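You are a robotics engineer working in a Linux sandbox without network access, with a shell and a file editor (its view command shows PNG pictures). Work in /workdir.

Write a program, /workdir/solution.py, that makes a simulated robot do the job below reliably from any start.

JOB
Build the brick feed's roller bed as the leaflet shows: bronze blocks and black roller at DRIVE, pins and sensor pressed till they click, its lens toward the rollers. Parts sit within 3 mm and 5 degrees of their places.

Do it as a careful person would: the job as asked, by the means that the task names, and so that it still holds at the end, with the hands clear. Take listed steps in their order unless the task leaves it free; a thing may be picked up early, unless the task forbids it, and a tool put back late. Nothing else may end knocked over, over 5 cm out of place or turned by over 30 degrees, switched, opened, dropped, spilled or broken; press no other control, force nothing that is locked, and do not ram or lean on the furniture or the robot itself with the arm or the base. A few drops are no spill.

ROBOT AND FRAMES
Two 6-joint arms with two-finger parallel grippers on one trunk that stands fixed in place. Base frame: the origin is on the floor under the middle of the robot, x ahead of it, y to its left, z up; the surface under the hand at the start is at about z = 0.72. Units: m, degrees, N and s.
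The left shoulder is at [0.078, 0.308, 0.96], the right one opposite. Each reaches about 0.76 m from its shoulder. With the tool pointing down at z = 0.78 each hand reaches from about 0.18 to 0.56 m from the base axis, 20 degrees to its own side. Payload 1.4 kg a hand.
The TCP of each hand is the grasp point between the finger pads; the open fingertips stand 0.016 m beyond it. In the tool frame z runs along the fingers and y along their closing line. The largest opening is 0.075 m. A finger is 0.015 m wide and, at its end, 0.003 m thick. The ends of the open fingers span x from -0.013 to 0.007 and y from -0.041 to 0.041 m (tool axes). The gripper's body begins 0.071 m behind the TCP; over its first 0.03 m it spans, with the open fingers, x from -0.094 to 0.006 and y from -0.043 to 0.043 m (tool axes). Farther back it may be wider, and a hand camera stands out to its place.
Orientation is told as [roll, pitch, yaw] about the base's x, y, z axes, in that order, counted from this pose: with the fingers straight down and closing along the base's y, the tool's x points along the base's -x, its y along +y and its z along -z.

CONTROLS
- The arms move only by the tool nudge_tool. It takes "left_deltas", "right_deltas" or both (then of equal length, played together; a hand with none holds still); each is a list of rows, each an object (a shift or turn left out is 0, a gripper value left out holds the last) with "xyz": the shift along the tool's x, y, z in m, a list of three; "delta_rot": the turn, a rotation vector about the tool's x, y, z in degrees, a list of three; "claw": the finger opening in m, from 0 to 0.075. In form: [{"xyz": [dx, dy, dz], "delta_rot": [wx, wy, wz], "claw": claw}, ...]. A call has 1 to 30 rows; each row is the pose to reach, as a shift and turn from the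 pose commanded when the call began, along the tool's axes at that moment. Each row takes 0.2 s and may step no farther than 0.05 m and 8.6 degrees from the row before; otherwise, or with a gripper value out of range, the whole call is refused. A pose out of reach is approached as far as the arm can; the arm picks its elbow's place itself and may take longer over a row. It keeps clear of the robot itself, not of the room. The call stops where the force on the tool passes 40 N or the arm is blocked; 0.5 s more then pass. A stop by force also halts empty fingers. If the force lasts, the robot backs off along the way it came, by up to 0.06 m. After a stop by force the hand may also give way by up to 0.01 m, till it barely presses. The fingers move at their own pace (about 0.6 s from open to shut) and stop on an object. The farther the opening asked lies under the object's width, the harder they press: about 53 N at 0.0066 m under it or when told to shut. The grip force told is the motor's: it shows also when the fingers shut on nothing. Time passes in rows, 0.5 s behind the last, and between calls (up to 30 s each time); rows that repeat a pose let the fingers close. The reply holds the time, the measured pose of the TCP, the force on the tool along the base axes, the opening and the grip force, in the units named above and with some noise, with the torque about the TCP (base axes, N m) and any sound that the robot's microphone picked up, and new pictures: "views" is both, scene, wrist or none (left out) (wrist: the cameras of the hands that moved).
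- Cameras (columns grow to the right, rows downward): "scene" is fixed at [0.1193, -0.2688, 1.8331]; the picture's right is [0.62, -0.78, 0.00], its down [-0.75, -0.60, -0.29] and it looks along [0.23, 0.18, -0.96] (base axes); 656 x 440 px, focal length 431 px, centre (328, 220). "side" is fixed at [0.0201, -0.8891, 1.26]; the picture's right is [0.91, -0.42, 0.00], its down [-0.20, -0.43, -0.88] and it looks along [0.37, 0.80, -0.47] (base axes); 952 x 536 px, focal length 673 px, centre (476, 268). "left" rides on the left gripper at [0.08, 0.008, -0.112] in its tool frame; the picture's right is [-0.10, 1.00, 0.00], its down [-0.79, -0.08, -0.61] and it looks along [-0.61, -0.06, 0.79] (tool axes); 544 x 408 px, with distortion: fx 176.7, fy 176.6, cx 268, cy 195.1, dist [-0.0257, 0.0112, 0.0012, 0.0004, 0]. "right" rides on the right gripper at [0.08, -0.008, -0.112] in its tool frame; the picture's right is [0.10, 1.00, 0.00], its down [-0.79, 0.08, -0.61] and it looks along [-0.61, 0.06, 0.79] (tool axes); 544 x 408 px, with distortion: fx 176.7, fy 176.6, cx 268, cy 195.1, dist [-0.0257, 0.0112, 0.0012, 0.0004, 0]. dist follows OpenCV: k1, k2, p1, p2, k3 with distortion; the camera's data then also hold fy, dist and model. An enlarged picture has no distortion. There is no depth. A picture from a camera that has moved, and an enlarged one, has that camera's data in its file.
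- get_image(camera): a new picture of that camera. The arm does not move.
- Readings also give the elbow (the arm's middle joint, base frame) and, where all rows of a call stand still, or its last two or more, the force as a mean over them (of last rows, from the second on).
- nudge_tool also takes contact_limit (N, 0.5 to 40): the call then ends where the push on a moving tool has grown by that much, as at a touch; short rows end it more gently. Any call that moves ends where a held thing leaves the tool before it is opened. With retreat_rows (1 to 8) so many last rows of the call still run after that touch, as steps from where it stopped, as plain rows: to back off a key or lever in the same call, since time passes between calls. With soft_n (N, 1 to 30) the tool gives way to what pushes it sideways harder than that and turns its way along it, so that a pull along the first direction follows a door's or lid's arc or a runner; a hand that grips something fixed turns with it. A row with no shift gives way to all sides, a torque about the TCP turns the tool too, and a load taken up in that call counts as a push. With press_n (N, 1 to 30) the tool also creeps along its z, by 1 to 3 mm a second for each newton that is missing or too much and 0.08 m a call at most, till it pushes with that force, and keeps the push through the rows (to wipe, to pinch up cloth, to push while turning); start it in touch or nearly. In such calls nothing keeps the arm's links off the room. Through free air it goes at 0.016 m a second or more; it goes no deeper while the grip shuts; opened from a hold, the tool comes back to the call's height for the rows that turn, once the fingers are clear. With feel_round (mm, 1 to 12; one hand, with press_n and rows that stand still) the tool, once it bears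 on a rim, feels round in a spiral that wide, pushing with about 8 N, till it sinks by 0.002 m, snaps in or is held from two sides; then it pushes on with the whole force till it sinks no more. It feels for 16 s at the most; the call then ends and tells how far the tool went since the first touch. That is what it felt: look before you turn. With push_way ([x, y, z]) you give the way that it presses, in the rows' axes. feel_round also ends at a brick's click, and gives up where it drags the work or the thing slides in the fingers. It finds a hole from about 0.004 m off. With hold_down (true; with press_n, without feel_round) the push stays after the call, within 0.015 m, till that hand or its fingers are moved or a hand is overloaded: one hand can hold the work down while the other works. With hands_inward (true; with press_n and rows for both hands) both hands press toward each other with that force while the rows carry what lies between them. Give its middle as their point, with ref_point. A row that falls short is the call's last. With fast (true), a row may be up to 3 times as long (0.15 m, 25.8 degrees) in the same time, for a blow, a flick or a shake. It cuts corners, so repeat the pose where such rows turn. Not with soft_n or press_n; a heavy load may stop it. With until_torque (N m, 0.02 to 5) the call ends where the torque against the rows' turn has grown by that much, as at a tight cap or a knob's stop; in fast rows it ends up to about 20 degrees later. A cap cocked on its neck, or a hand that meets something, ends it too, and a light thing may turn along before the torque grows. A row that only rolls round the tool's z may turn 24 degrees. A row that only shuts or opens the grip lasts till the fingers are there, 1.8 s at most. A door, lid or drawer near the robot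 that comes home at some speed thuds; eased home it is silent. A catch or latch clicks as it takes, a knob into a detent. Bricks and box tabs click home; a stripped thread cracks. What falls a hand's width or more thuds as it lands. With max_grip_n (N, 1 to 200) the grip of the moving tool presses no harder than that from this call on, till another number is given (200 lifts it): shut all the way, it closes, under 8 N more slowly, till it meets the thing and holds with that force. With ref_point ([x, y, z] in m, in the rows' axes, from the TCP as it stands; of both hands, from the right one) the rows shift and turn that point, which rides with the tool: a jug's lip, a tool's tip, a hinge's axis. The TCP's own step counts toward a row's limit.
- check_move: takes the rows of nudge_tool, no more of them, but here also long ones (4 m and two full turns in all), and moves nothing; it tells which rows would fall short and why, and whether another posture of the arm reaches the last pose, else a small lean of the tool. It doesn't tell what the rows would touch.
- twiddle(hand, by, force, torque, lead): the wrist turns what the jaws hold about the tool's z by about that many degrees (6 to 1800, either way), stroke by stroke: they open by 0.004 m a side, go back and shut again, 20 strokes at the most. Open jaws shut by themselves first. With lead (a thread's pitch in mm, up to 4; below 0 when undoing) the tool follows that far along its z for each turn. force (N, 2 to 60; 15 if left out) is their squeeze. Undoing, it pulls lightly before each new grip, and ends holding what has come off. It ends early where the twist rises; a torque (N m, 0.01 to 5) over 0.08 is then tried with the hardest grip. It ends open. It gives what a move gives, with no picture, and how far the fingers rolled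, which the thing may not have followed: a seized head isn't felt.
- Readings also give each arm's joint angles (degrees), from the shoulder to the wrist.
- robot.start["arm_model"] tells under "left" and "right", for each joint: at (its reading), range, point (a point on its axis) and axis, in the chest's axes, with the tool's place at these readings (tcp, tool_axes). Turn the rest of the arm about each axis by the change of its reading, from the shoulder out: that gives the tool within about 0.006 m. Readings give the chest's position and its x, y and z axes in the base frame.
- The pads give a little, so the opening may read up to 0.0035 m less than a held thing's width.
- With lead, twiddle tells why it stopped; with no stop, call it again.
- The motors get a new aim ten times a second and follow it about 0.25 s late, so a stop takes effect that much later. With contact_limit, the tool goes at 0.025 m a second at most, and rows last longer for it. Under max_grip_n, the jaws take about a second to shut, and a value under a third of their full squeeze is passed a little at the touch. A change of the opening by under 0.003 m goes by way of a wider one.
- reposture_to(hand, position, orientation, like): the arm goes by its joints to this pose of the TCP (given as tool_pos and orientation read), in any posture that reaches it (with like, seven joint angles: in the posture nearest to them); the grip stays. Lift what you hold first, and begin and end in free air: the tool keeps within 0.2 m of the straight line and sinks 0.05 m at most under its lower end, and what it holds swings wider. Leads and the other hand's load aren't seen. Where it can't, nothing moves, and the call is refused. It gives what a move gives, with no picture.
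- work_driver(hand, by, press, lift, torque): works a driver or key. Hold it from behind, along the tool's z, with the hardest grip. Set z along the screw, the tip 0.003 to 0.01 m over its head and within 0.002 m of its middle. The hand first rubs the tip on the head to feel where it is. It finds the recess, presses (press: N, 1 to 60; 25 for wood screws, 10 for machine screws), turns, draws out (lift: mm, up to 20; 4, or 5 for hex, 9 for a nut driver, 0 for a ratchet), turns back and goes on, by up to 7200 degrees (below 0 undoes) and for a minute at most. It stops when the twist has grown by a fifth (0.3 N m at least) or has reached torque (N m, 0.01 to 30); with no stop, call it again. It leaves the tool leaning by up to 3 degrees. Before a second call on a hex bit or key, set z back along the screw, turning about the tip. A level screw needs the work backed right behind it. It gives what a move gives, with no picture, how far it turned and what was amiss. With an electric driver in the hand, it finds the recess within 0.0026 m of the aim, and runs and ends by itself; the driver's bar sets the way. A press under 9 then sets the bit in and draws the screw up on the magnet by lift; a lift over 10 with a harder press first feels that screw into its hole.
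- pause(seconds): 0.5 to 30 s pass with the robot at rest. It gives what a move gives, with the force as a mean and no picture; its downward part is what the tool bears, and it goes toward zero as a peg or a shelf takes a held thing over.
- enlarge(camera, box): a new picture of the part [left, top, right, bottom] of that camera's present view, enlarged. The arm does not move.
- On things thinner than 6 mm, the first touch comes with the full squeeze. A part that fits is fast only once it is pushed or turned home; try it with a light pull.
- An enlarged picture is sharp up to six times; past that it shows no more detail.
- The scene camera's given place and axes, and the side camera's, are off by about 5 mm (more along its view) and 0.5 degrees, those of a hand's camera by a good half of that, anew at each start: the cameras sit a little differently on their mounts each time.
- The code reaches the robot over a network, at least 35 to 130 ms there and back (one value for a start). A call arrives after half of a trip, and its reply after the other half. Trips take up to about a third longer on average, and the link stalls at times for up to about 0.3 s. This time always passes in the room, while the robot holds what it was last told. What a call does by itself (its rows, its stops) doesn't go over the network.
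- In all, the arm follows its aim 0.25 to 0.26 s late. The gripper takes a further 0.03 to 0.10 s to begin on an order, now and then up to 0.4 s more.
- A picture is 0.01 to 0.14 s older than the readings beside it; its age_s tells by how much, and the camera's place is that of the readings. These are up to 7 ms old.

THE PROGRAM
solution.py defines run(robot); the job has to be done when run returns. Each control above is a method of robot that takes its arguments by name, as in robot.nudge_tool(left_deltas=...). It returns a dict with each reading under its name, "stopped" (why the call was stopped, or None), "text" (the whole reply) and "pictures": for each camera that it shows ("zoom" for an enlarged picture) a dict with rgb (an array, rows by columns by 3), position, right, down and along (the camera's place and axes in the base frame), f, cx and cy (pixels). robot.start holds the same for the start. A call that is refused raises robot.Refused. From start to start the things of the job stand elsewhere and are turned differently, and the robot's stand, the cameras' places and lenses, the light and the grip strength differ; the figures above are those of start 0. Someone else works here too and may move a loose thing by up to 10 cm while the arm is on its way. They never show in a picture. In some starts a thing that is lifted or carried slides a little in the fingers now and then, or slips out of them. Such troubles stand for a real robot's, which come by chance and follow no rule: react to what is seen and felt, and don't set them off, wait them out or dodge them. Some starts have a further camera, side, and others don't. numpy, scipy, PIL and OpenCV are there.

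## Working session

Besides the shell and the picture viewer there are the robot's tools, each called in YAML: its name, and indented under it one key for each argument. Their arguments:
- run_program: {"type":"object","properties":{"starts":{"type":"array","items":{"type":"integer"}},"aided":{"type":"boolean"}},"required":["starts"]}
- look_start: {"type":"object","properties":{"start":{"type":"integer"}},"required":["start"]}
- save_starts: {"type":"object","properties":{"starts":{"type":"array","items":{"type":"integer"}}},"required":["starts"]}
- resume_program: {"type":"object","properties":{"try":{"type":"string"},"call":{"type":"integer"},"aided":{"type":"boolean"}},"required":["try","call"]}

Start 0 reads:
time: 0.0
left_tool_pos: [0.2887, 0.4242, 0.9867]
left_orientation: [0.8, 0.0, 0.4]
left_force: [0.0, -0.2, -1.0]
left_ft_torque: [0.0, -0.01, -0.04]
left_width: 0.0749
left_grip_force: 0.2
left_joint angles: [-24.2, 5.7, 0.0, 97.1, 76.9, 90.7, -23.8]
left_elbow: [0.1026, 0.3169, 1.2207]
right_tool_pos: [0.3106, -0.2433, 0.9926]
right_orientation: [0.5, -0.3, 0.0]
right_force: [0.1, 0.1, 0.3]
right_ft_torque: [-0.04, -0.01, 0.01]
right_width: 0.075
right_grip_force: 0.1
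right_joint angles: [10.7, 5.8, 0.0, 95.6, 78.2, 89.5, 10.7]
right_elbow: [0.1054, -0.2931, 1.2235]
chest position: [0.0001, 0.0, 0.9599]
chest axes: [[1.0, -0.0004, 0.0], [0.0004, 1.0, 0.0], [0.0, 0.0, 1.0]]
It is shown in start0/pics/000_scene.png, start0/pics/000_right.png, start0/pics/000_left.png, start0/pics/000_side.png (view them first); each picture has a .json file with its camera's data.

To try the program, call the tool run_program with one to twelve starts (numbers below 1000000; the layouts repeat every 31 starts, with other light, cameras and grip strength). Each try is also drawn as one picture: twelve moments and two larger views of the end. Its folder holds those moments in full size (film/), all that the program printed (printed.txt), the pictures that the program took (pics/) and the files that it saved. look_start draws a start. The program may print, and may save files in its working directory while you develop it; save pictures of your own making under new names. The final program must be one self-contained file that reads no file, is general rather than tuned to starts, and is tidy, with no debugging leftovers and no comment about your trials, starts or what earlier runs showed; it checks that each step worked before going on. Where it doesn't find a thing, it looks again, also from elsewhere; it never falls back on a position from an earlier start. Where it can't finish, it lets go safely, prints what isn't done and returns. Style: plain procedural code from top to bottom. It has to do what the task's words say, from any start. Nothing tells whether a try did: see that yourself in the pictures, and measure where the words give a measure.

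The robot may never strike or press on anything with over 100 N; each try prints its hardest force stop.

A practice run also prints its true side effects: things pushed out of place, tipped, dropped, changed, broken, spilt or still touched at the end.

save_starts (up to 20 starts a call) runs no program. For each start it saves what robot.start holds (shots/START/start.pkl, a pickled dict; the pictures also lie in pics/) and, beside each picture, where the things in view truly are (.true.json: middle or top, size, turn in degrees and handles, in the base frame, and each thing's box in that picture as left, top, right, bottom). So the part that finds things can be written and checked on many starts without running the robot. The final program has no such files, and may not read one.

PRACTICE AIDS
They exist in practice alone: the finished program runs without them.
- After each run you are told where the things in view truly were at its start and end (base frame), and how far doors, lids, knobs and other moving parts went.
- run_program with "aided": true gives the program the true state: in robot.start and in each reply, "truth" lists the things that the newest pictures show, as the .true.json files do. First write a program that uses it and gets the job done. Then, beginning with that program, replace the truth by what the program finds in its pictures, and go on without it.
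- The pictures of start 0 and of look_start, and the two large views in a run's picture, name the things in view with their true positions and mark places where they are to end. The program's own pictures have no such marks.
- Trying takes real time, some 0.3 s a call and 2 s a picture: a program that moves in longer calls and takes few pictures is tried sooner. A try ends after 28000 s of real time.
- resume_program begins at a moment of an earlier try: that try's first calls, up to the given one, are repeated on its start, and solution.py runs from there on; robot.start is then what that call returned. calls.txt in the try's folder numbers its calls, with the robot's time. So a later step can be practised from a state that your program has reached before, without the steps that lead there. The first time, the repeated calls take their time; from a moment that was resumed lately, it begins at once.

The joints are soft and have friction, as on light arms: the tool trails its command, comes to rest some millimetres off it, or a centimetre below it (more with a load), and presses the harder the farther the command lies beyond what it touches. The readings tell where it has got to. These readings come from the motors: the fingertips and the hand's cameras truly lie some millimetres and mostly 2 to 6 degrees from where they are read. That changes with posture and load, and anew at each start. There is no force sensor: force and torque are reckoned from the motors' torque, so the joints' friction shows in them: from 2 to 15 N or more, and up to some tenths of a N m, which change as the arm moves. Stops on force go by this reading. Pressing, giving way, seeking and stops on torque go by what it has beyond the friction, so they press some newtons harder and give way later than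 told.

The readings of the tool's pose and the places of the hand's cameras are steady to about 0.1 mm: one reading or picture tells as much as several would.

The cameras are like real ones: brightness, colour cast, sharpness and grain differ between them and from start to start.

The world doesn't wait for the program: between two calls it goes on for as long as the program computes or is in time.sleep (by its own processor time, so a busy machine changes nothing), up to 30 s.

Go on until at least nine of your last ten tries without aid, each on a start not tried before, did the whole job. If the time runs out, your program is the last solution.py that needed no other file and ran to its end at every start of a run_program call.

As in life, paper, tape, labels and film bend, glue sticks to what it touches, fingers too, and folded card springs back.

```bash
cd /workdir; ls -laR . | head -50; cat start0/pics/*.json; nproc; free -g; python3 -c "import cv2,scipy,numpy;print(cv2.__version__,scipy.__version__,numpy.__version__)"; pip list 2>/dev/null
```

```text
.:
total 16
drwxr-xr-x  4 agent agent 4096 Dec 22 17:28 .
drwxr-xr-x 22 root  root  4096 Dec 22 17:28 ..
drwxr-xr-x  2 agent agent 4096 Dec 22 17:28 pics
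drwxr-xr-x  3 agent agent 4096 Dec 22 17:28 start0

./pics:
total 8
drwxr-xr-x 2 agent agent 4096 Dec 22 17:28 .
drwxr-xr-x 4 agent agent 4096 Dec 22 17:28 ..

./start0:
total 12
drwxr-xr-x 3 agent agent 4096 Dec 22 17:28 .
drwxr-xr-x 4 agent agent 4096 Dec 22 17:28 ..
drwxr-xr-x 2 agent agent 4096 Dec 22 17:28 pics

./start0/pics:
total 1688
drwxr-xr-x 2 agent agent   4096 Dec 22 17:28 .
drwxr-xr-x 3 agent agent   4096 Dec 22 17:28 ..
-rw-r--r-- 1 agent agent    277 Jan  1  1970 000_left.json
-rw-r--r-- 1 agent agent 275664 Jan  1  1970 000_left.png
-rw-r--r-- 1 agent agent    277 Jan  1  1970 000_right.json
-rw-r--r-- 1 agent agent 275201 Jan  1  1970 000_right.png
-rw-r--r-- 1 agent agent    199 Jan  1  1970 000_scene.json
-rw-r--r-- 1 agent agent 420605 Jan  1  1970 000_scene.png
-rw-r--r-- 1 agent agent    195 Jan  1  1970 000_side.json
-rw-r--r-- 1 agent agent 724877 Jan  1  1970 000_side.png
{"position": [0.2082, 0.4303, 1.0986], "right": [0.0906, 0.9958, 0.0133], "down": [0.7858, -0.0797, 0.6134], "along": [0.6118, -0.0451, -0.7897], "f": 176.7, "cx": 268.0, "cy": 195.1, "fy": 176.6, "dist": [-0.0257, 0.0112, 0.0012, 0.0004, 0], "model": "radial", "age_s": 0.014}{"position": [0.2301, -0.2522, 1.1036], "right": [-0.0966, 0.9953, 0.0085], "down": [0.7828, 0.0708, 0.6183], "along": [0.6148, 0.0664, -0.7859], "f": 176.7, "cx": 268.0, "cy": 195.1, "fy": 176.6, "dist": [-0.0257, 0.0112, 0.0012, 0.0004, 0], "model": "radial", "age_s": 0.031}{"position": [0.1193, -0.2688, 1.8331], "right": [0.6243, -0.7812, 0.0], "down": [-0.7467, -0.5968, -0.2936], "along": [0.2293, 0.1833, -0.9559], "f": 431.3, "cx": 328.0, "cy": 220.0, "age_s": 0.024}{"position": [0.0201, -0.8891, 1.26], "right": [0.908, -0.419, 0.0], "down": [-0.1964, -0.4257, -0.8833], "along": [0.3701, 0.8021, -0.4688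], "f": 673.3, "cx": 476.0, "cy": 268.0, "age_s": 0.044}2
               total        used        free      shared  buff/cache   available
Mem:               3           0           3           0           0           3
Swap:              0           0           0
4.12.0 1.16.1 2.3.5
```

View /workdir/start0/pics/000_scene.png

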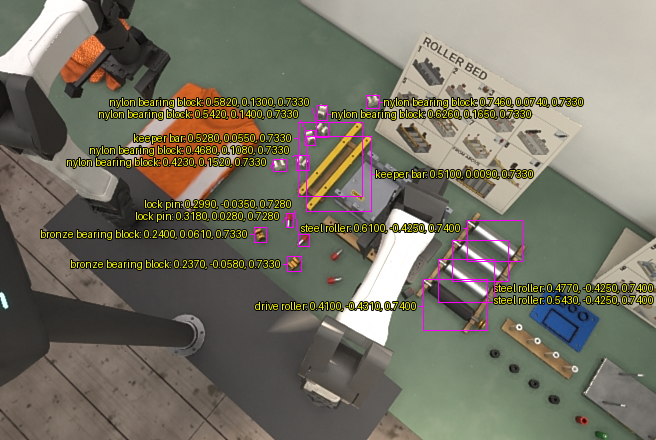

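View /workdir/start0/pics/000_right.png

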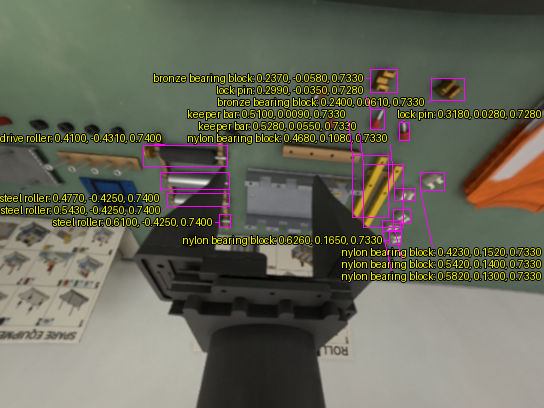

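View /workdir/start0/pics/000_left.png

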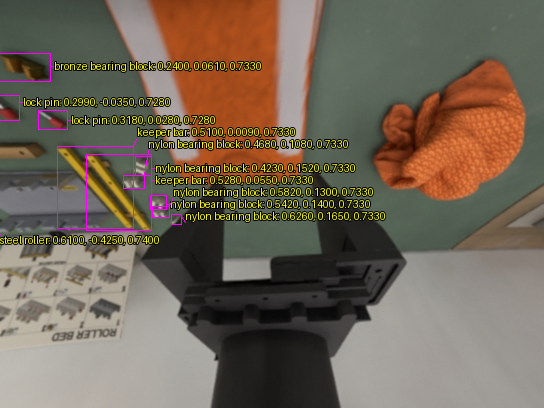

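View /workdir/start0/pics/000_side.png

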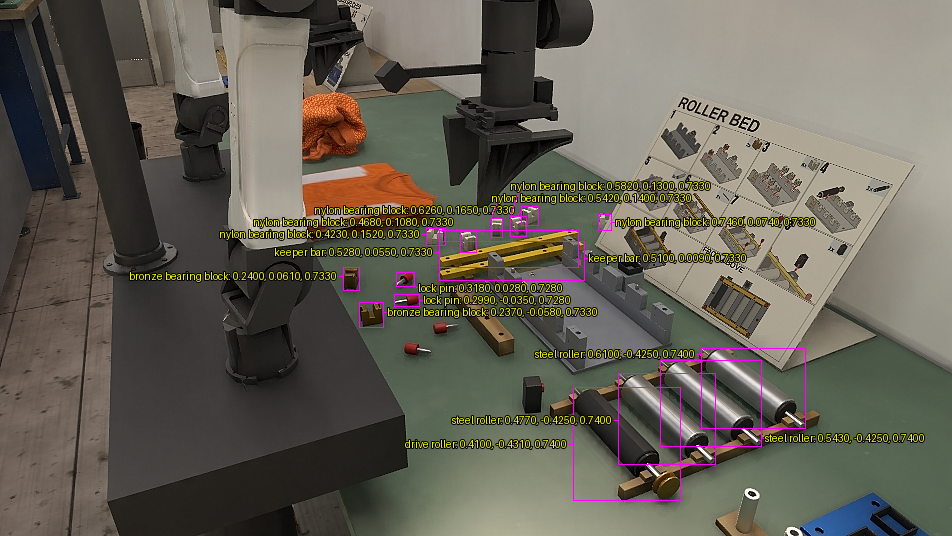

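save_starts:
  starts: [0,1,2,3,4,5,6,7,8,9,10,11,12,13,14,15,16,17,18,19]

```text
shots/0: start.pkl, pics/000_scene.true.json, pics/000_right.true.json, pics/000_left.true.json, pics/000_side.true.json
shots/1: start.pkl, pics/000_scene.true.json, pics/000_right.true.json, pics/000_left.true.json, pics/000_side.true.json
shots/2: start.pkl, pics/000_scene.true.json, pics/000_right.true.json, pics/000_left.true.json, pics/000_side.true.json
shots/3: start.pkl, pics/000_scene.true.json, pics/000_right.true.json, pics/000_left.true.json, pics/000_side.true.json
shots/4: start.pkl, pics/000_scene.true.json, pics/000_right.true.json, pics/000_left.true.json, pics/000_side.true.json
shots/5: start.pkl, pics/000_scene.true.json, pics/000_right.true.json, pics/000_left.true.json, pics/000_side.true.json
shots/6: start.pkl, pics/000_scene.true.json, pics/000_right.true.json, pics/000_left.true.json, pics/000_side.true.json
shots/7: start.pkl, pics/000_scene.true.json, pics/000_right.true.json, pics/000_left.true.json, pics/000_side.true.json
shots/8: start.pkl, pics/000_scene.true.json, pics/000_right.true.json, pics/000_left.true.json, pics/000_side.true.json
shots/9: start.pkl, pics/000_scene.true.json, pics/000_right.true.json, pics/000_left.true.json, pics/000_side.true.json
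shots/10: start.pkl, pics/000_scene.true.json, pics/000_right.true.json, pics/000_left.true.json, pics/000_side.true.json
shots/11: start.pkl, pics/000_scene.true.json, pics/000_right.true.json, pics/000_left.true.json, pics/000_side.true.json
shots/12: start.pkl, pics/000_scene.true.json, pics/000_right.true.json, pics/000_left.true.json, pics/000_side.true.json
shots/13: start.pkl, pics/000_scene.true.json, pics/000_right.true.json, pics/000_left.true.json, pics/000_side.true.json
shots/14: start.pkl, pics/000_scene.true.json, pics/000_right.true.json, pics/000_left.true.json, pics/000_side.true.json
shots/15: start.pkl, pics/000_scene.true.json, pics/000_right.true.json, pics/000_left.true.json, pics/000_side.true.json
shots/16: start.pkl, pics/000_scene.true.json, pics/000_right.true.json, pics/000_left.true.json, pics/000_side.true.json
shots/17: start.pkl, pics/000_scene.true.json, pics/000_right.true.json, pics/000_left.true.json, pics/000_side.true.json
shots/18: start.pkl, pics/000_scene.true.json, pics/000_right.true.json, pics/000_left.true.json, pics/000_side.true.json
shots/19: start.pkl, pics/000_scene.true.json, pics/000_right.true.json, pics/000_left.true.json, pics/000_side.true.json
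```

```bash
cd /workdir; ls -R shots | head -40; cat shots/0/pics/*scene.true.json
```

```text
shots:
0
1
10
11
12
13
14
15
16
17
18
19
2
3
4
5
6
7
8
9

shots/0:
pics
start.pkl

shots/0/pics:
000_left.json
000_left.png
000_left.true.json
000_right.json
000_right.png
000_right.true.json
000_scene.json
000_scene.png
000_scene.true.json
000_side.json
000_side.png
000_side.true.json

{"time_s": 0.0, "things": [{"name": "bronze bearing block", "centre": [0.24, 0.061, 0.733], "size": [0.03, 0.018, 0.026], "yaw": -116.0, "tilt": 0, "foot_top_z": [0.72, 0.746], "box": [254, 227, 266, 242]}, {"name": "bronze bearing block", "centre": [0.237, -0.058, 0.733], "size": [0.03, 0.018, 0.026], "yaw": -6.0, "tilt": 0, "foot_top_z": [0.72, 0.746], "box": [287, 256, 301, 271]}, {"name": "nylon bearing block", "centre": [0.423, 0.152, 0.733], "size": [0.03, 0.018, 0.026], "yaw": 148.0, "tilt": 0, "foot_top_z": [0.72, 0.746], "box": [273, 159, 286, 171]}, {"name": "nylon bearing block", "centre": [0.468, 0.108, 0.733], "size": [0.03, 0.018, 0.026], "yaw": -89.0, "tilt": 0, "foot_top_z": [0.72, 0.746], "box": [296, 155, 309, 170]}, {"name": "nylon bearing block", "centre": [0.626, 0.165, 0.733], "size": [0.03, 0.018, 0.026], "yaw": 20.0, "tilt": 0, "foot_top_z": [0.72, 0.746], "box": [317, 105, 327, 120]}, {"name": "nylon bearing block", "centre": [0.542, 0.14, 0.733], "size": [0.03, 0.018, 0.026], "yaw": -119.0, "tilt": 0, "foot_top_z": [0.72, 0.746], "box": [305, 130, 315, 145]}, {"name": "nylon bearing block", "centre": [0.582, 0.13, 0.733], "size": [0.03, 0.018, 0.026], "yaw": 90.0, "tilt": 0, "foot_top_z": [0.72, 0.746], "box": [316, 122, 328, 137]}, {"name": "nylon bearing block", "centre": [0.746, 0.074, 0.733], "size": [0.03, 0.018, 0.026], "yaw": -31.0, "tilt": 0, "foot_top_z": [0.72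, 0.746], "box": [366, 95, 379, 108]}, {"name": "drive roller", "centre": [0.41, -0.431, 0.74], "size": [0.036, 0.178, 0.036], "yaw": 180.0, "tilt": 9, "foot_top_z": [0.719, 0.761], "box": [423, 279, 487, 330]}, {"name": "steel roller", "centre": [0.477, -0.425, 0.74], "size": [0.036, 0.166, 0.036], "yaw": 180.0, "tilt": 9, "foot_top_z": [0.719, 0.761], "box": [438, 259, 494, 302]}, {"name": "steel roller", "centre": [0.543, -0.425, 0.74], "size": [0.036, 0.166, 0.036], "yaw": 180.0, "tilt": 9, "foot_top_z": [0.719, 0.761], "box": [452, 240, 508, 281]}, {"name": "steel roller", "centre": [0.61, -0.425, 0.74], "size": [0.036, 0.166, 0.036], "yaw": 180.0, "tilt": 9, "foot_top_z": [0.719, 0.761], "box": [467, 220, 522, 261]}, {"name": "keeper bar", "centre": [0.528, 0.055, 0.733], "size": [0.27, 0.016, 0.01], "yaw": 1.0, "tilt": 0, "foot_top_z": [0.728, 0.738], "box": [298, 122, 362, 196]}, {"name": "keeper bar", "centre": [0.51, 0.009, 0.733], "size": [0.27, 0.016, 0.01], "yaw": 0.0, "tilt": 0, "foot_top_z": [0.728, 0.738], "box": [306, 136, 371, 211]}, {"name": "lock pin", "centre": [0.318, 0.028, 0.728], "size": [0.016, 0.016, 0.037], "yaw": 123.0, "tilt": 90, "foot_top_z": [0.72, 0.736], "box": [286, 213, 293, 227]}, {"name": "lock pin", "centre": [0.299, -0.035, 0.728], "size": [0.016, 0.016, 0.037], "yaw": 86.0, "tilt": 90, "foot_top_z": [0.72, 0.736], "box": [298, 234, 309, 246]}]}
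```

```bash
cd /workdir; python3 -c "
import pickle,json
s=pickle.load(open('shots/0/start.pkl','rb'))
for k,v in s.items():
    if k=='pictures':
        for kk,vv in v.items(): print(kk,{a:(b if a!='rgb' else b.shape) for a,b in vv.items()})
    else: print(k,v)
for i in range(20):
    th={}
    for c in ['scene','side','left','right']:
        try: t=json.load(open(f'shots/{i}/pics/000_{c}.true.json'))
        except: print('no',c); continue
        for x in t['things']:
            th[(x['name'],tuple(x['centre']))]=x
    print('---',i)
    if i<4:
      for k in sorted(th): 
        x=th[k]; x.pop('box'); print(x)
"
```

```text
stopped None
text time: 0.0
left_tool_pos: [0.2887, 0.4242, 0.9867]
left_orientation: [0.8, 0.0, 0.4]
left_force: [0.0, -0.2, -1.0]
left_ft_torque: [0.0, -0.01, -0.04]
left_width: 0.0749
left_grip_force: 0.2
left_joint angles: [-24.2, 5.7, 0.0, 97.1, 76.9, 90.7, -23.8]
left_elbow: [0.1026, 0.3169, 1.2207]
right_tool_pos: [0.3106, -0.2433, 0.9926]
right_orientation: [0.5, -0.3, 0.0]
right_force: [0.1, 0.1, 0.3]
right_ft_torque: [-0.04, -0.01, 0.01]
right_width: 0.075
right_grip_force: 0.1
right_joint angles: [10.7, 5.8, 0.0, 95.6, 78.2, 89.5, 10.7]
right_elbow: [0.1054, -0.2931, 1.2235]
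chest position: [0.0001, 0.0, 0.9599]
chest axes: [[1.0, -0.0004, 0.0], [0.0004, 1.0, 0.0], [0.0, 0.0, 1.0]]
time 0.0
left_tool_pos [0.2887, 0.4242, 0.9867]
left_orientation [0.8, 0.0, 0.4]
left_force [0.0, -0.2, -1.0]
left_ft_torque [0.0, -0.01, -0.04]
left_width 0.0749
left_grip_force 0.2
left_joint angles [-24.2, 5.7, 0.0, 97.1, 76.9, 90.7, -23.8]
left_elbow [0.1026, 0.3169, 1.2207]
right_tool_pos [0.3106, -0.2433, 0.9926]
right_orientation [0.5, -0.3, 0.0]
right_force [0.1, 0.1, 0.3]
right_ft_torque [-0.04, -0.01, 0.01]
right_width 0.075
right_grip_force 0.1
right_joint angles [10.7, 5.8, 0.0, 95.6, 78.2, 89.5, 10.7]
right_elbow [0.1054, -0.2931, 1.2235]
chest position [0.0001, 0.0, 0.9599]
chest axes [[1.0, -0.0004, 0.0], [0.0004, 1.0, 0.0], [0.0, 0.0, 1.0]]
scene {'position': array([ 0.1193, -0.2688,  1.8331]), 'right': array([ 0.6243, -0.7812,  0.    ]), 'down': array([-0.7467, -0.5968, -0.2936]), 'along': array([ 0.2293,  0.1833, -0.9559]), 'f': 431.3, 'cx': 328.0, 'cy': 220.0, 'age_s': 0.024, 'rgb': (440, 656, 3)}
right {'position': array([ 0.2301, -0.2522,  1.1036]), 'right': array([-0.0966,  0.9953,  0.0085]), 'down': array([0.7828, 0.0708, 0.6183]), 'along': array([ 0.6148,  0.0664, -0.7859]), 'f': 176.7, 'cx': 268.0, 'cy': 195.1, 'fy': 176.6, 'dist': array([-0.0257,  0.0112,  0.0012,  0.0004,  0.    ]), 'model': 'radial', 'age_s': 0.031, 'rgb': (408, 544, 3)}
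left {'position': array([0.2082, 0.4303, 1.0986]), 'right': array([0.0906, 0.9958, 0.0133]), 'down': array([ 0.7858, -0.0797,  0.6134]), 'along': array([ 0.6118, -0.0451, -0.7897]), 'f': 176.7, 'cx': 268.0, 'cy': 195.1, 'fy': 176.6, 'dist': array([-0.0257,  0.0112,  0.0012,  0.0004,  0.    ]), 'model': 'radial', 'age_s': 0.014, 'rgb': (408, 544, 3)}
side {'position': array([ 0.0201, -0.8891,  1.26  ]), 'right': array([ 0.908, -0.419,  0.   ]), 'down': array([-0.1964, -0.4257, -0.8833]), 'along': array([ 0.3701,  0.8021, -0.4688]), 'f': 673.3, 'cx': 476.0, 'cy': 268.0, 'age_s': 0.044, 'rgb': (536, 952, 3)}
arm_model {'left': {'at': [-24.23, 5.66, 0.0, 97.13, 76.87, 90.7, -23.81], 'range': [[-148.0, 173.0], [-88.0, 118.0], [0.0, 0.0], [2.0, 175.0], [-88.0, 88.0], [2.0, 178.0], [-118.0, 118.0]], 'point': [[0.06, 0.3, -0.0409], [0.0782, 0.3082, 0.0], [0.0782, 0.3082, 0.0], [0.102, 0.3189, 0.2627], [0.332, 0.4224, 0.267], [0.3684, 0.4388, 0.1932], [0.3324, 0.4231, 0.1577]], 'axis': [[0.0, 0.0, -1.0], [-0.4104, 0.9119, 0.0], [0.0, 0.0, 0.0], [-0.4104, 0.9119, 0.0], [-0.4104, 0.9119, 0.0], [0.9119, 0.4104, 0.0059], [-0.0004, -0.0135, 0.9999]], 'slides': [False, False, False, False, False, False, False], 'tcp': [0.2884, 0.4245, 0.0267], 'tool_axes': [[-1.0, -0.0074, -0.0005], [-0.0074, 0.9999, 0.0135], [0.0004, 0.0135, -0.9999]]}, 'right': {'at': [10.65, 5.78, 0.0, 95.61, 78.25, 89.52, 10.66], 'range': [[-148.0, 173.0], [-88.0, 118.0], [0.0, 0.0], [2.0, 175.0], [-88.0, 88.0], [2.0, 178.0], [-118.0, 118.0]], 'point': [[0.06, -0.3, -0.0409], [0.0797, -0.2963, 0.0], [0.0797, -0.2963, 0.0], [0.1058, -0.2914, 0.2627], [0.3535, -0.2448, 0.2731], [0.3928, -0.2374, 0.1993], [0.3541, -0.2444, 0.1638]], 'axis': [[0.0, 0.0, 1.0], [-0.1849, 0.9828, 0.0], [0.0, 0.0, 0.0], [-0.1849, 0.9828, 0.0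], [-0.1849, 0.9828, 0.0], [-0.9827, -0.1849, -0.0063], [0.0047, 0.0095, -0.9999]], 'slides': [False, False, False, False, False, False, False], 'tcp': [0.3107, -0.2431, 0.0326], 'tool_axes': [[-1.0, 0.0, -0.0047], [0.0, 1.0, 0.0095], [0.0047, 0.0095, -0.9999]]}}
--- 0
{'name': 'bronze bearing block', 'centre': [0.237, -0.058, 0.733], 'size': [0.03, 0.018, 0.026], 'yaw': -6.0, 'tilt': 0, 'foot_top_z': [0.72, 0.746]}
{'name': 'bronze bearing block', 'centre': [0.24, 0.061, 0.733], 'size': [0.03, 0.018, 0.026], 'yaw': -116.0, 'tilt': 0, 'foot_top_z': [0.72, 0.746]}
{'name': 'drive roller', 'centre': [0.41, -0.431, 0.74], 'size': [0.036, 0.178, 0.036], 'yaw': 180.0, 'tilt': 9, 'foot_top_z': [0.719, 0.761]}
{'name': 'keeper bar', 'centre': [0.51, 0.009, 0.733], 'size': [0.27, 0.016, 0.01], 'yaw': 0.0, 'tilt': 0, 'foot_top_z': [0.728, 0.738]}
{'name': 'keeper bar', 'centre': [0.528, 0.055, 0.733], 'size': [0.27, 0.016, 0.01], 'yaw': 1.0, 'tilt': 0, 'foot_top_z': [0.728, 0.738]}
{'name': 'lock pin', 'centre': [0.299, -0.035, 0.728], 'size': [0.016, 0.016, 0.037], 'yaw': 86.0, 'tilt': 90, 'foot_top_z': [0.72, 0.736]}
{'name': 'lock pin', 'centre': [0.318, 0.028, 0.728], 'size': [0.016, 0.016, 0.037], 'yaw': 123.0, 'tilt': 90, 'foot_top_z': [0.72, 0.736]}
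{'name': 'nylon bearing block', 'centre': [0.423, 0.152, 0.733], 'size': [0.03, 0.018, 0.026], 'yaw': 148.0, 'tilt': 0, 'foot_top_z': [0.72, 0.746]}
{'name': 'nylon bearing block', 'centre': [0.468, 0.108, 0.733], 'size': [0.03, 0.018, 0.026], 'yaw': -89.0, 'tilt': 0, 'foot_top_z': [0.72, 0.746]}
{'name': 'nylon bearing block', 'centre': [0.542, 0.14, 0.733], 'size': [0.03, 0.018, 0.026], 'yaw': -119.0, 'tilt': 0, 'foot_top_z': [0.72, 0.746]}
{'name': 'nylon bearing block', 'centre': [0.582, 0.13, 0.733], 'size': [0.03, 0.018, 0.026], 'yaw': 90.0, 'tilt': 0, 'foot_top_z': [0.72, 0.746]}
{'name': 'nylon bearing block', 'centre': [0.626, 0.165, 0.733], 'size': [0.03, 0.018, 0.026], 'yaw': 20.0, 'tilt': 0, 'foot_top_z': [0.72, 0.746]}Traceback (most recent call last):
  File "<string>", line 18, in <module>
    x=th[k]; x.pop('box'); print(x)
             ~~~~~^^^^^^^
KeyError: 'box'
```

View /workdir/shots/0/pics/000_side.png

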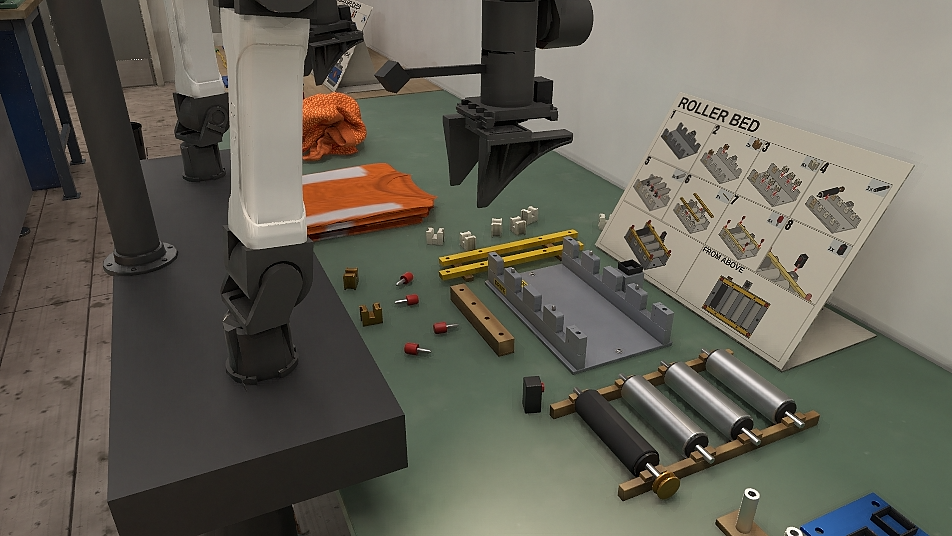

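```bash
cd /workdir; python3 -c "
import pickle,json
for i in range(20):
    th={}
    for c in ['scene','side','left','right']:
        try: t=json.load(open(f'shots/{i}/pics/000_{c}.true.json'))
        except: print('no',c); continue
        for x in t['things']:
            th[(x['name'],tuple(x.get('centre',x.get('top',[0]))))]=x
    print('---',i, len(th))
    if i<3:
      for k in sorted(th): 
        x=th[k]; x.pop('box',None); print(x)
"; cat shots/0/pics/000_side.true.json
```

```text
--- 0 16
{'name': 'bronze bearing block', 'centre': [0.237, -0.058, 0.733], 'size': [0.03, 0.018, 0.026], 'yaw': -6.0, 'tilt': 0, 'foot_top_z': [0.72, 0.746]}
{'name': 'bronze bearing block', 'centre': [0.24, 0.061, 0.733], 'size': [0.03, 0.018, 0.026], 'yaw': -116.0, 'tilt': 0, 'foot_top_z': [0.72, 0.746]}
{'name': 'drive roller', 'centre': [0.41, -0.431, 0.74], 'size': [0.036, 0.178, 0.036], 'yaw': 180.0, 'tilt': 9, 'foot_top_z': [0.719, 0.761]}
{'name': 'keeper bar', 'centre': [0.51, 0.009, 0.733], 'size': [0.27, 0.016, 0.01], 'yaw': 0.0, 'tilt': 0, 'foot_top_z': [0.728, 0.738]}
{'name': 'keeper bar', 'centre': [0.528, 0.055, 0.733], 'size': [0.27, 0.016, 0.01], 'yaw': 1.0, 'tilt': 0, 'foot_top_z': [0.728, 0.738]}
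{'name': 'lock pin', 'centre': [0.299, -0.035, 0.728], 'size': [0.016, 0.016, 0.037], 'yaw': 86.0, 'tilt': 90, 'foot_top_z': [0.72, 0.736]}
{'name': 'lock pin', 'centre': [0.318, 0.028, 0.728], 'size': [0.016, 0.016, 0.037], 'yaw': 123.0, 'tilt': 90, 'foot_top_z': [0.72, 0.736]}
{'name': 'nylon bearing block', 'centre': [0.423, 0.152, 0.733], 'size': [0.03, 0.018, 0.026], 'yaw': 148.0, 'tilt': 0, 'foot_top_z': [0.72, 0.746]}
{'name': 'nylon bearing block', 'centre': [0.468, 0.108, 0.733], 'size': [0.03, 0.018, 0.026], 'yaw': -89.0, 'tilt': 0, 'foot_top_z': [0.72, 0.746]}
{'name': 'nylon bearing block', 'centre': [0.542, 0.14, 0.733], 'size': [0.03, 0.018, 0.026], 'yaw': -119.0, 'tilt': 0, 'foot_top_z': [0.72, 0.746]}
{'name': 'nylon bearing block', 'centre': [0.582, 0.13, 0.733], 'size': [0.03, 0.018, 0.026], 'yaw': 90.0, 'tilt': 0, 'foot_top_z': [0.72, 0.746]}
{'name': 'nylon bearing block', 'centre': [0.626, 0.165, 0.733], 'size': [0.03, 0.018, 0.026], 'yaw': 20.0, 'tilt': 0, 'foot_top_z': [0.72, 0.746]}
{'name': 'nylon bearing block', 'centre': [0.746, 0.074, 0.733], 'size': [0.03, 0.018, 0.026], 'yaw': -31.0, 'tilt': 0, 'foot_top_z': [0.72, 0.746]}
{'name': 'steel roller', 'centre': [0.477, -0.425, 0.74], 'size': [0.036, 0.166, 0.036], 'yaw': 180.0, 'tilt': 9, 'foot_top_z': [0.719, 0.761]}
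{'name': 'steel roller', 'centre': [0.543, -0.425, 0.74], 'size': [0.036, 0.166, 0.036], 'yaw': 180.0, 'tilt': 9, 'foot_top_z': [0.719, 0.761]}
{'name': 'steel roller', 'centre': [0.61, -0.425, 0.74], 'size': [0.036, 0.166, 0.036], 'yaw': 180.0, 'tilt': 9, 'foot_top_z': [0.719, 0.761]}
--- 1 16
{'name': 'bronze bearing block', 'centre': [0.32, 0.269, 0.733], 'size': [0.03, 0.018, 0.026], 'yaw': -133.0, 'tilt': 0, 'foot_top_z': [0.72, 0.746]}
{'name': 'bronze bearing block', 'centre': [0.379, 0.286, 0.733], 'size': [0.03, 0.018, 0.026], 'yaw': 64.0, 'tilt': 0, 'foot_top_z': [0.72, 0.746]}
{'name': 'drive roller', 'centre': [0.41, -0.281, 0.74], 'size': [0.036, 0.178, 0.036], 'yaw': 180.0, 'tilt': 9, 'foot_top_z': [0.719, 0.761]}
{'name': 'keeper bar', 'centre': [0.51, 0.159, 0.733], 'size': [0.27, 0.016, 0.01], 'yaw': 0.0, 'tilt': 0, 'foot_top_z': [0.728, 0.738]}
{'name': 'keeper bar', 'centre': [0.51, 0.205, 0.733], 'size': [0.27, 0.016, 0.01], 'yaw': 0.0, 'tilt': 0, 'foot_top_z': [0.728, 0.738]}
{'name': 'lock pin', 'centre': [0.293, 0.056, 0.728], 'size': [0.016, 0.016, 0.037], 'yaw': 120.0, 'tilt': 90, 'foot_top_z': [0.72, 0.736]}
{'name': 'lock pin', 'centre': [0.419, 0.011, 0.728], 'size': [0.016, 0.016, 0.037], 'yaw': 25.0, 'tilt': 90, 'foot_top_z': [0.717, 0.739]}
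{'name': 'nylon bearing block', 'centre': [0.446, 0.321, 0.733], 'size': [0.03, 0.018, 0.026], 'yaw': -122.0, 'tilt': 0, 'foot_top_z': [0.72, 0.746]}
{'name': 'nylon bearing block', 'centre': [0.48, 0.247, 0.733], 'size': [0.03, 0.018, 0.026], 'yaw': -108.0, 'tilt': 0, 'foot_top_z': [0.72, 0.746]}
{'name': 'nylon bearing block', 'centre': [0.501, 0.307, 0.733], 'size': [0.03, 0.018, 0.026], 'yaw': 72.0, 'tilt': 0, 'foot_top_z': [0.72, 0.746]}
{'name': 'nylon bearing block', 'centre': [0.644, 0.335, 0.733], 'size': [0.03, 0.018, 0.026], 'yaw': -79.0, 'tilt': 0, 'foot_top_z': [0.72, 0.746]}
{'name': 'nylon bearing block', 'centre': [0.705, 0.319, 0.733], 'size': [0.03, 0.018, 0.026], 'yaw': -13.0, 'tilt': 0, 'foot_top_z': [0.72, 0.746]}
{'name': 'nylon bearing block', 'centre': [0.768, 0.25, 0.733], 'size': [0.03, 0.018, 0.026], 'yaw': 100.0, 'tilt': 0, 'foot_top_z': [0.72, 0.746]}
{'name': 'steel roller', 'centre': [0.477, -0.275, 0.74], 'size': [0.036, 0.166, 0.036], 'yaw': 180.0, 'tilt': 9, 'foot_top_z': [0.719, 0.761]}
{'name': 'steel roller', 'centre': [0.543, -0.275, 0.74], 'size': [0.036, 0.166, 0.036], 'yaw': 180.0, 'tilt': 9, 'foot_top_z': [0.719, 0.761]}
{'name': 'steel roller', 'centre': [0.61, -0.275, 0.74], 'size': [0.036, 0.166, 0.036], 'yaw': 180.0, 'tilt': 9, 'foot_top_z': [0.719, 0.761]}
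--- 2 16
{'name': 'bronze bearing block', 'centre': [0.353, 0.209, 0.733], 'size': [0.03, 0.018, 0.026], 'yaw': 8.0, 'tilt': 0, 'foot_top_z': [0.72, 0.746]}
{'name': 'bronze bearing block', 'centre': [0.369, 0.157, 0.733], 'size': [0.03, 0.018, 0.026], 'yaw': 122.0, 'tilt': 0, 'foot_top_z': [0.72, 0.746]}
{'name': 'drive roller', 'centre': [0.46, -0.331, 0.74], 'size': [0.036, 0.178, 0.036], 'yaw': 180.0, 'tilt': 9, 'foot_top_z': [0.719, 0.761]}
{'name': 'keeper bar', 'centre': [0.555, 0.15, 0.733], 'size': [0.27, 0.016, 0.01], 'yaw': 1.0, 'tilt': 0, 'foot_top_z': [0.728, 0.738]}
{'name': 'keeper bar', 'centre': [0.56, 0.109, 0.733], 'size': [0.27, 0.016, 0.01], 'yaw': 0.0, 'tilt': 0, 'foot_top_z': [0.728, 0.738]}
{'name': 'lock pin', 'centre': [0.326, -0.01, 0.728], 'size': [0.016, 0.016, 0.037], 'yaw': -112.0, 'tilt': 90, 'foot_top_z': [0.72, 0.736]}
{'name': 'lock pin', 'centre': [0.471, 0.067, 0.728], 'size': [0.016, 0.016, 0.037], 'yaw': 177.0, 'tilt': 90, 'foot_top_z': [0.72, 0.736]}
{'name': 'nylon bearing block', 'centre': [0.499, 0.196, 0.733], 'size': [0.03, 0.018, 0.026], 'yaw': -131.0, 'tilt': 0, 'foot_top_z': [0.72, 0.746]}
{'name': 'nylon bearing block', 'centre': [0.53, 0.245, 0.733], 'size': [0.03, 0.018, 0.026], 'yaw': 106.0, 'tilt': 0, 'foot_top_z': [0.72, 0.746]}
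{'name': 'nylon bearing block', 'centre': [0.606, 0.296, 0.733], 'size': [0.03, 0.018, 0.026], 'yaw': 64.0, 'tilt': 0, 'foot_top_z': [0.72, 0.746]}
{'name': 'nylon bearing block', 'centre': [0.616, 0.219, 0.733], 'size': [0.03, 0.018, 0.026], 'yaw': -118.0, 'tilt': 0, 'foot_top_z': [0.72, 0.746]}
{'name': 'nylon bearing block', 'centre': [0.667, 0.297, 0.733], 'size': [0.03, 0.018, 0.026], 'yaw': 73.0, 'tilt': 0, 'foot_top_z': [0.72, 0.746]}
{'name': 'nylon bearing block', 'centre': [0.695, 0.211, 0.733], 'size': [0.03, 0.018, 0.026], 'yaw': -75.0, 'tilt': 0, 'foot_top_z': [0.72, 0.746]}
{'name': 'steel roller', 'centre': [0.527, -0.325, 0.74], 'size': [0.036, 0.166, 0.036], 'yaw': 180.0, 'tilt': 9, 'foot_top_z': [0.719, 0.761]}
{'name': 'steel roller', 'centre': [0.593, -0.325, 0.74], 'size': [0.036, 0.166, 0.036], 'yaw': 180.0, 'tilt': 9, 'foot_top_z': [0.719, 0.761]}
{'name': 'steel roller', 'centre': [0.66, -0.325, 0.74], 'size': [0.036, 0.166, 0.036], 'yaw': 180.0, 'tilt': 9, 'foot_top_z': [0.719, 0.761]}
--- 3 16
--- 4 16
--- 5 16
--- 6 16
--- 7 16
--- 8 16
--- 9 16
--- 10 16
--- 11 16
--- 12 16
--- 13 16
--- 14 16
--- 15 16
--- 16 16
--- 17 16
--- 18 16
--- 19 16
{"time_s": 0.0, "things": [{"name": "bronze bearing block", "centre": [0.24, 0.061, 0.733], "size": [0.03, 0.018, 0.026], "yaw": -116.0, "tilt": 0, "foot_top_z": [0.72, 0.746], "box": [343, 267, 359, 290]}, {"name": "bronze bearing block", "centre": [0.237, -0.058, 0.733], "size": [0.03, 0.018, 0.026], "yaw": -6.0, "tilt": 0, "foot_top_z": [0.72, 0.746], "box": [359, 302, 383, 327]}, {"name": "nylon bearing block", "centre": [0.423, 0.152, 0.733], "size": [0.03, 0.018, 0.026], "yaw": 148.0, "tilt": 0, "foot_top_z": [0.72, 0.746], "box": [426, 228, 445, 245]}, {"name": "nylon bearing block", "centre": [0.468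, 0.108, 0.733], "size": [0.03, 0.018, 0.026], "yaw": -89.0, "tilt": 0, "foot_top_z": [0.72, 0.746], "box": [460, 231, 476, 252]}, {"name": "nylon bearing block", "centre": [0.626, 0.165, 0.733], "size": [0.03, 0.018, 0.026], "yaw": 20.0, "tilt": 0, "foot_top_z": [0.72, 0.746], "box": [521, 206, 538, 225]}, {"name": "nylon bearing block", "centre": [0.542, 0.14, 0.733], "size": [0.03, 0.018, 0.026], "yaw": -119.0, "tilt": 0, "foot_top_z": [0.72, 0.746], "box": [491, 218, 502, 237]}, {"name": "nylon bearing block", "centre": [0.582, 0.13, 0.733], "size": [0.03, 0.018, 0.026], "yaw": 90.0, "tilt": 0, "foot_top_z": [0.72, 0.746], "box": [510, 216, 526, 236]}, {"name": "nylon bearing block", "centre": [0.746, 0.074, 0.733], "size": [0.03, 0.018, 0.026], "yaw": -31.0, "tilt": 0, "foot_top_z": [0.72, 0.746], "box": [598, 214, 611, 230]}, {"name": "drive roller", "centre": [0.41, -0.431, 0.74], "size": [0.036, 0.178, 0.036], "yaw": 180.0, "tilt": 9, "foot_top_z": [0.719, 0.761], "box": [573, 387, 680, 500]}, {"name": "steel roller", "centre": [0.477, -0.425, 0.74], "size": [0.036, 0.166, 0.036], "yaw": 180.0, "tilt": 9, "foot_top_z": [0.719, 0.761], "box": [618, 373, 715, 464]}, {"name": "steel roller", "centre": [0.543, -0.425, 0.74], "size": [0.036, 0.166, 0.036], "yaw": 180.0, "tilt": 9, "foot_top_z": [0.719, 0.761], "box": [660, 360, 761, 446]}, {"name": "steel roller", "centre": [0.61, -0.425, 0.74], "size": [0.036, 0.166, 0.036], "yaw": 180.0, "tilt": 9, "foot_top_z": [0.719, 0.761], "box": [701, 348, 805, 428]}, {"name": "keeper bar", "centre": [0.528, 0.055, 0.733], "size": [0.27, 0.016, 0.01], "yaw": 1.0, "tilt": 0, "foot_top_z": [0.728, 0.738], "box": [439, 230, 578, 267]}, {"name": "keeper bar", "centre": [0.51, 0.009, 0.733], "size": [0.27, 0.016, 0.01], "yaw": 0.0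, "tilt": 0, "foot_top_z": [0.728, 0.738], "box": [439, 241, 584, 280]}, {"name": "lock pin", "centre": [0.318, 0.028, 0.728], "size": [0.016, 0.016, 0.037], "yaw": 123.0, "tilt": 90, "foot_top_z": [0.72, 0.736], "box": [396, 272, 414, 286]}, {"name": "lock pin", "centre": [0.299, -0.035, 0.728], "size": [0.016, 0.016, 0.037], "yaw": 86.0, "tilt": 90, "foot_top_z": [0.72, 0.736], "box": [394, 294, 419, 306]}]}
```

```bash
cd /workdir; python3 -c "
import cv2,numpy as np
for k in range(0,20,6):
    ims=[cv2.imread(f'shots/{i}/pics/000_scene.png') for i in range(k,min(k+6,20))]
    while len(ims)<6: ims.append(ims[0]*0)
    for j,im in enumerate(ims): cv2.putText(im,str(k+j),(10,30),0,1,(0,255,255),2)
    cv2.imwrite(f'pics/m{k}.png',np.vstack([np.hstack(ims[:3]),np.hstack(ims[3:])]))
"
```

```text
(no output)
```

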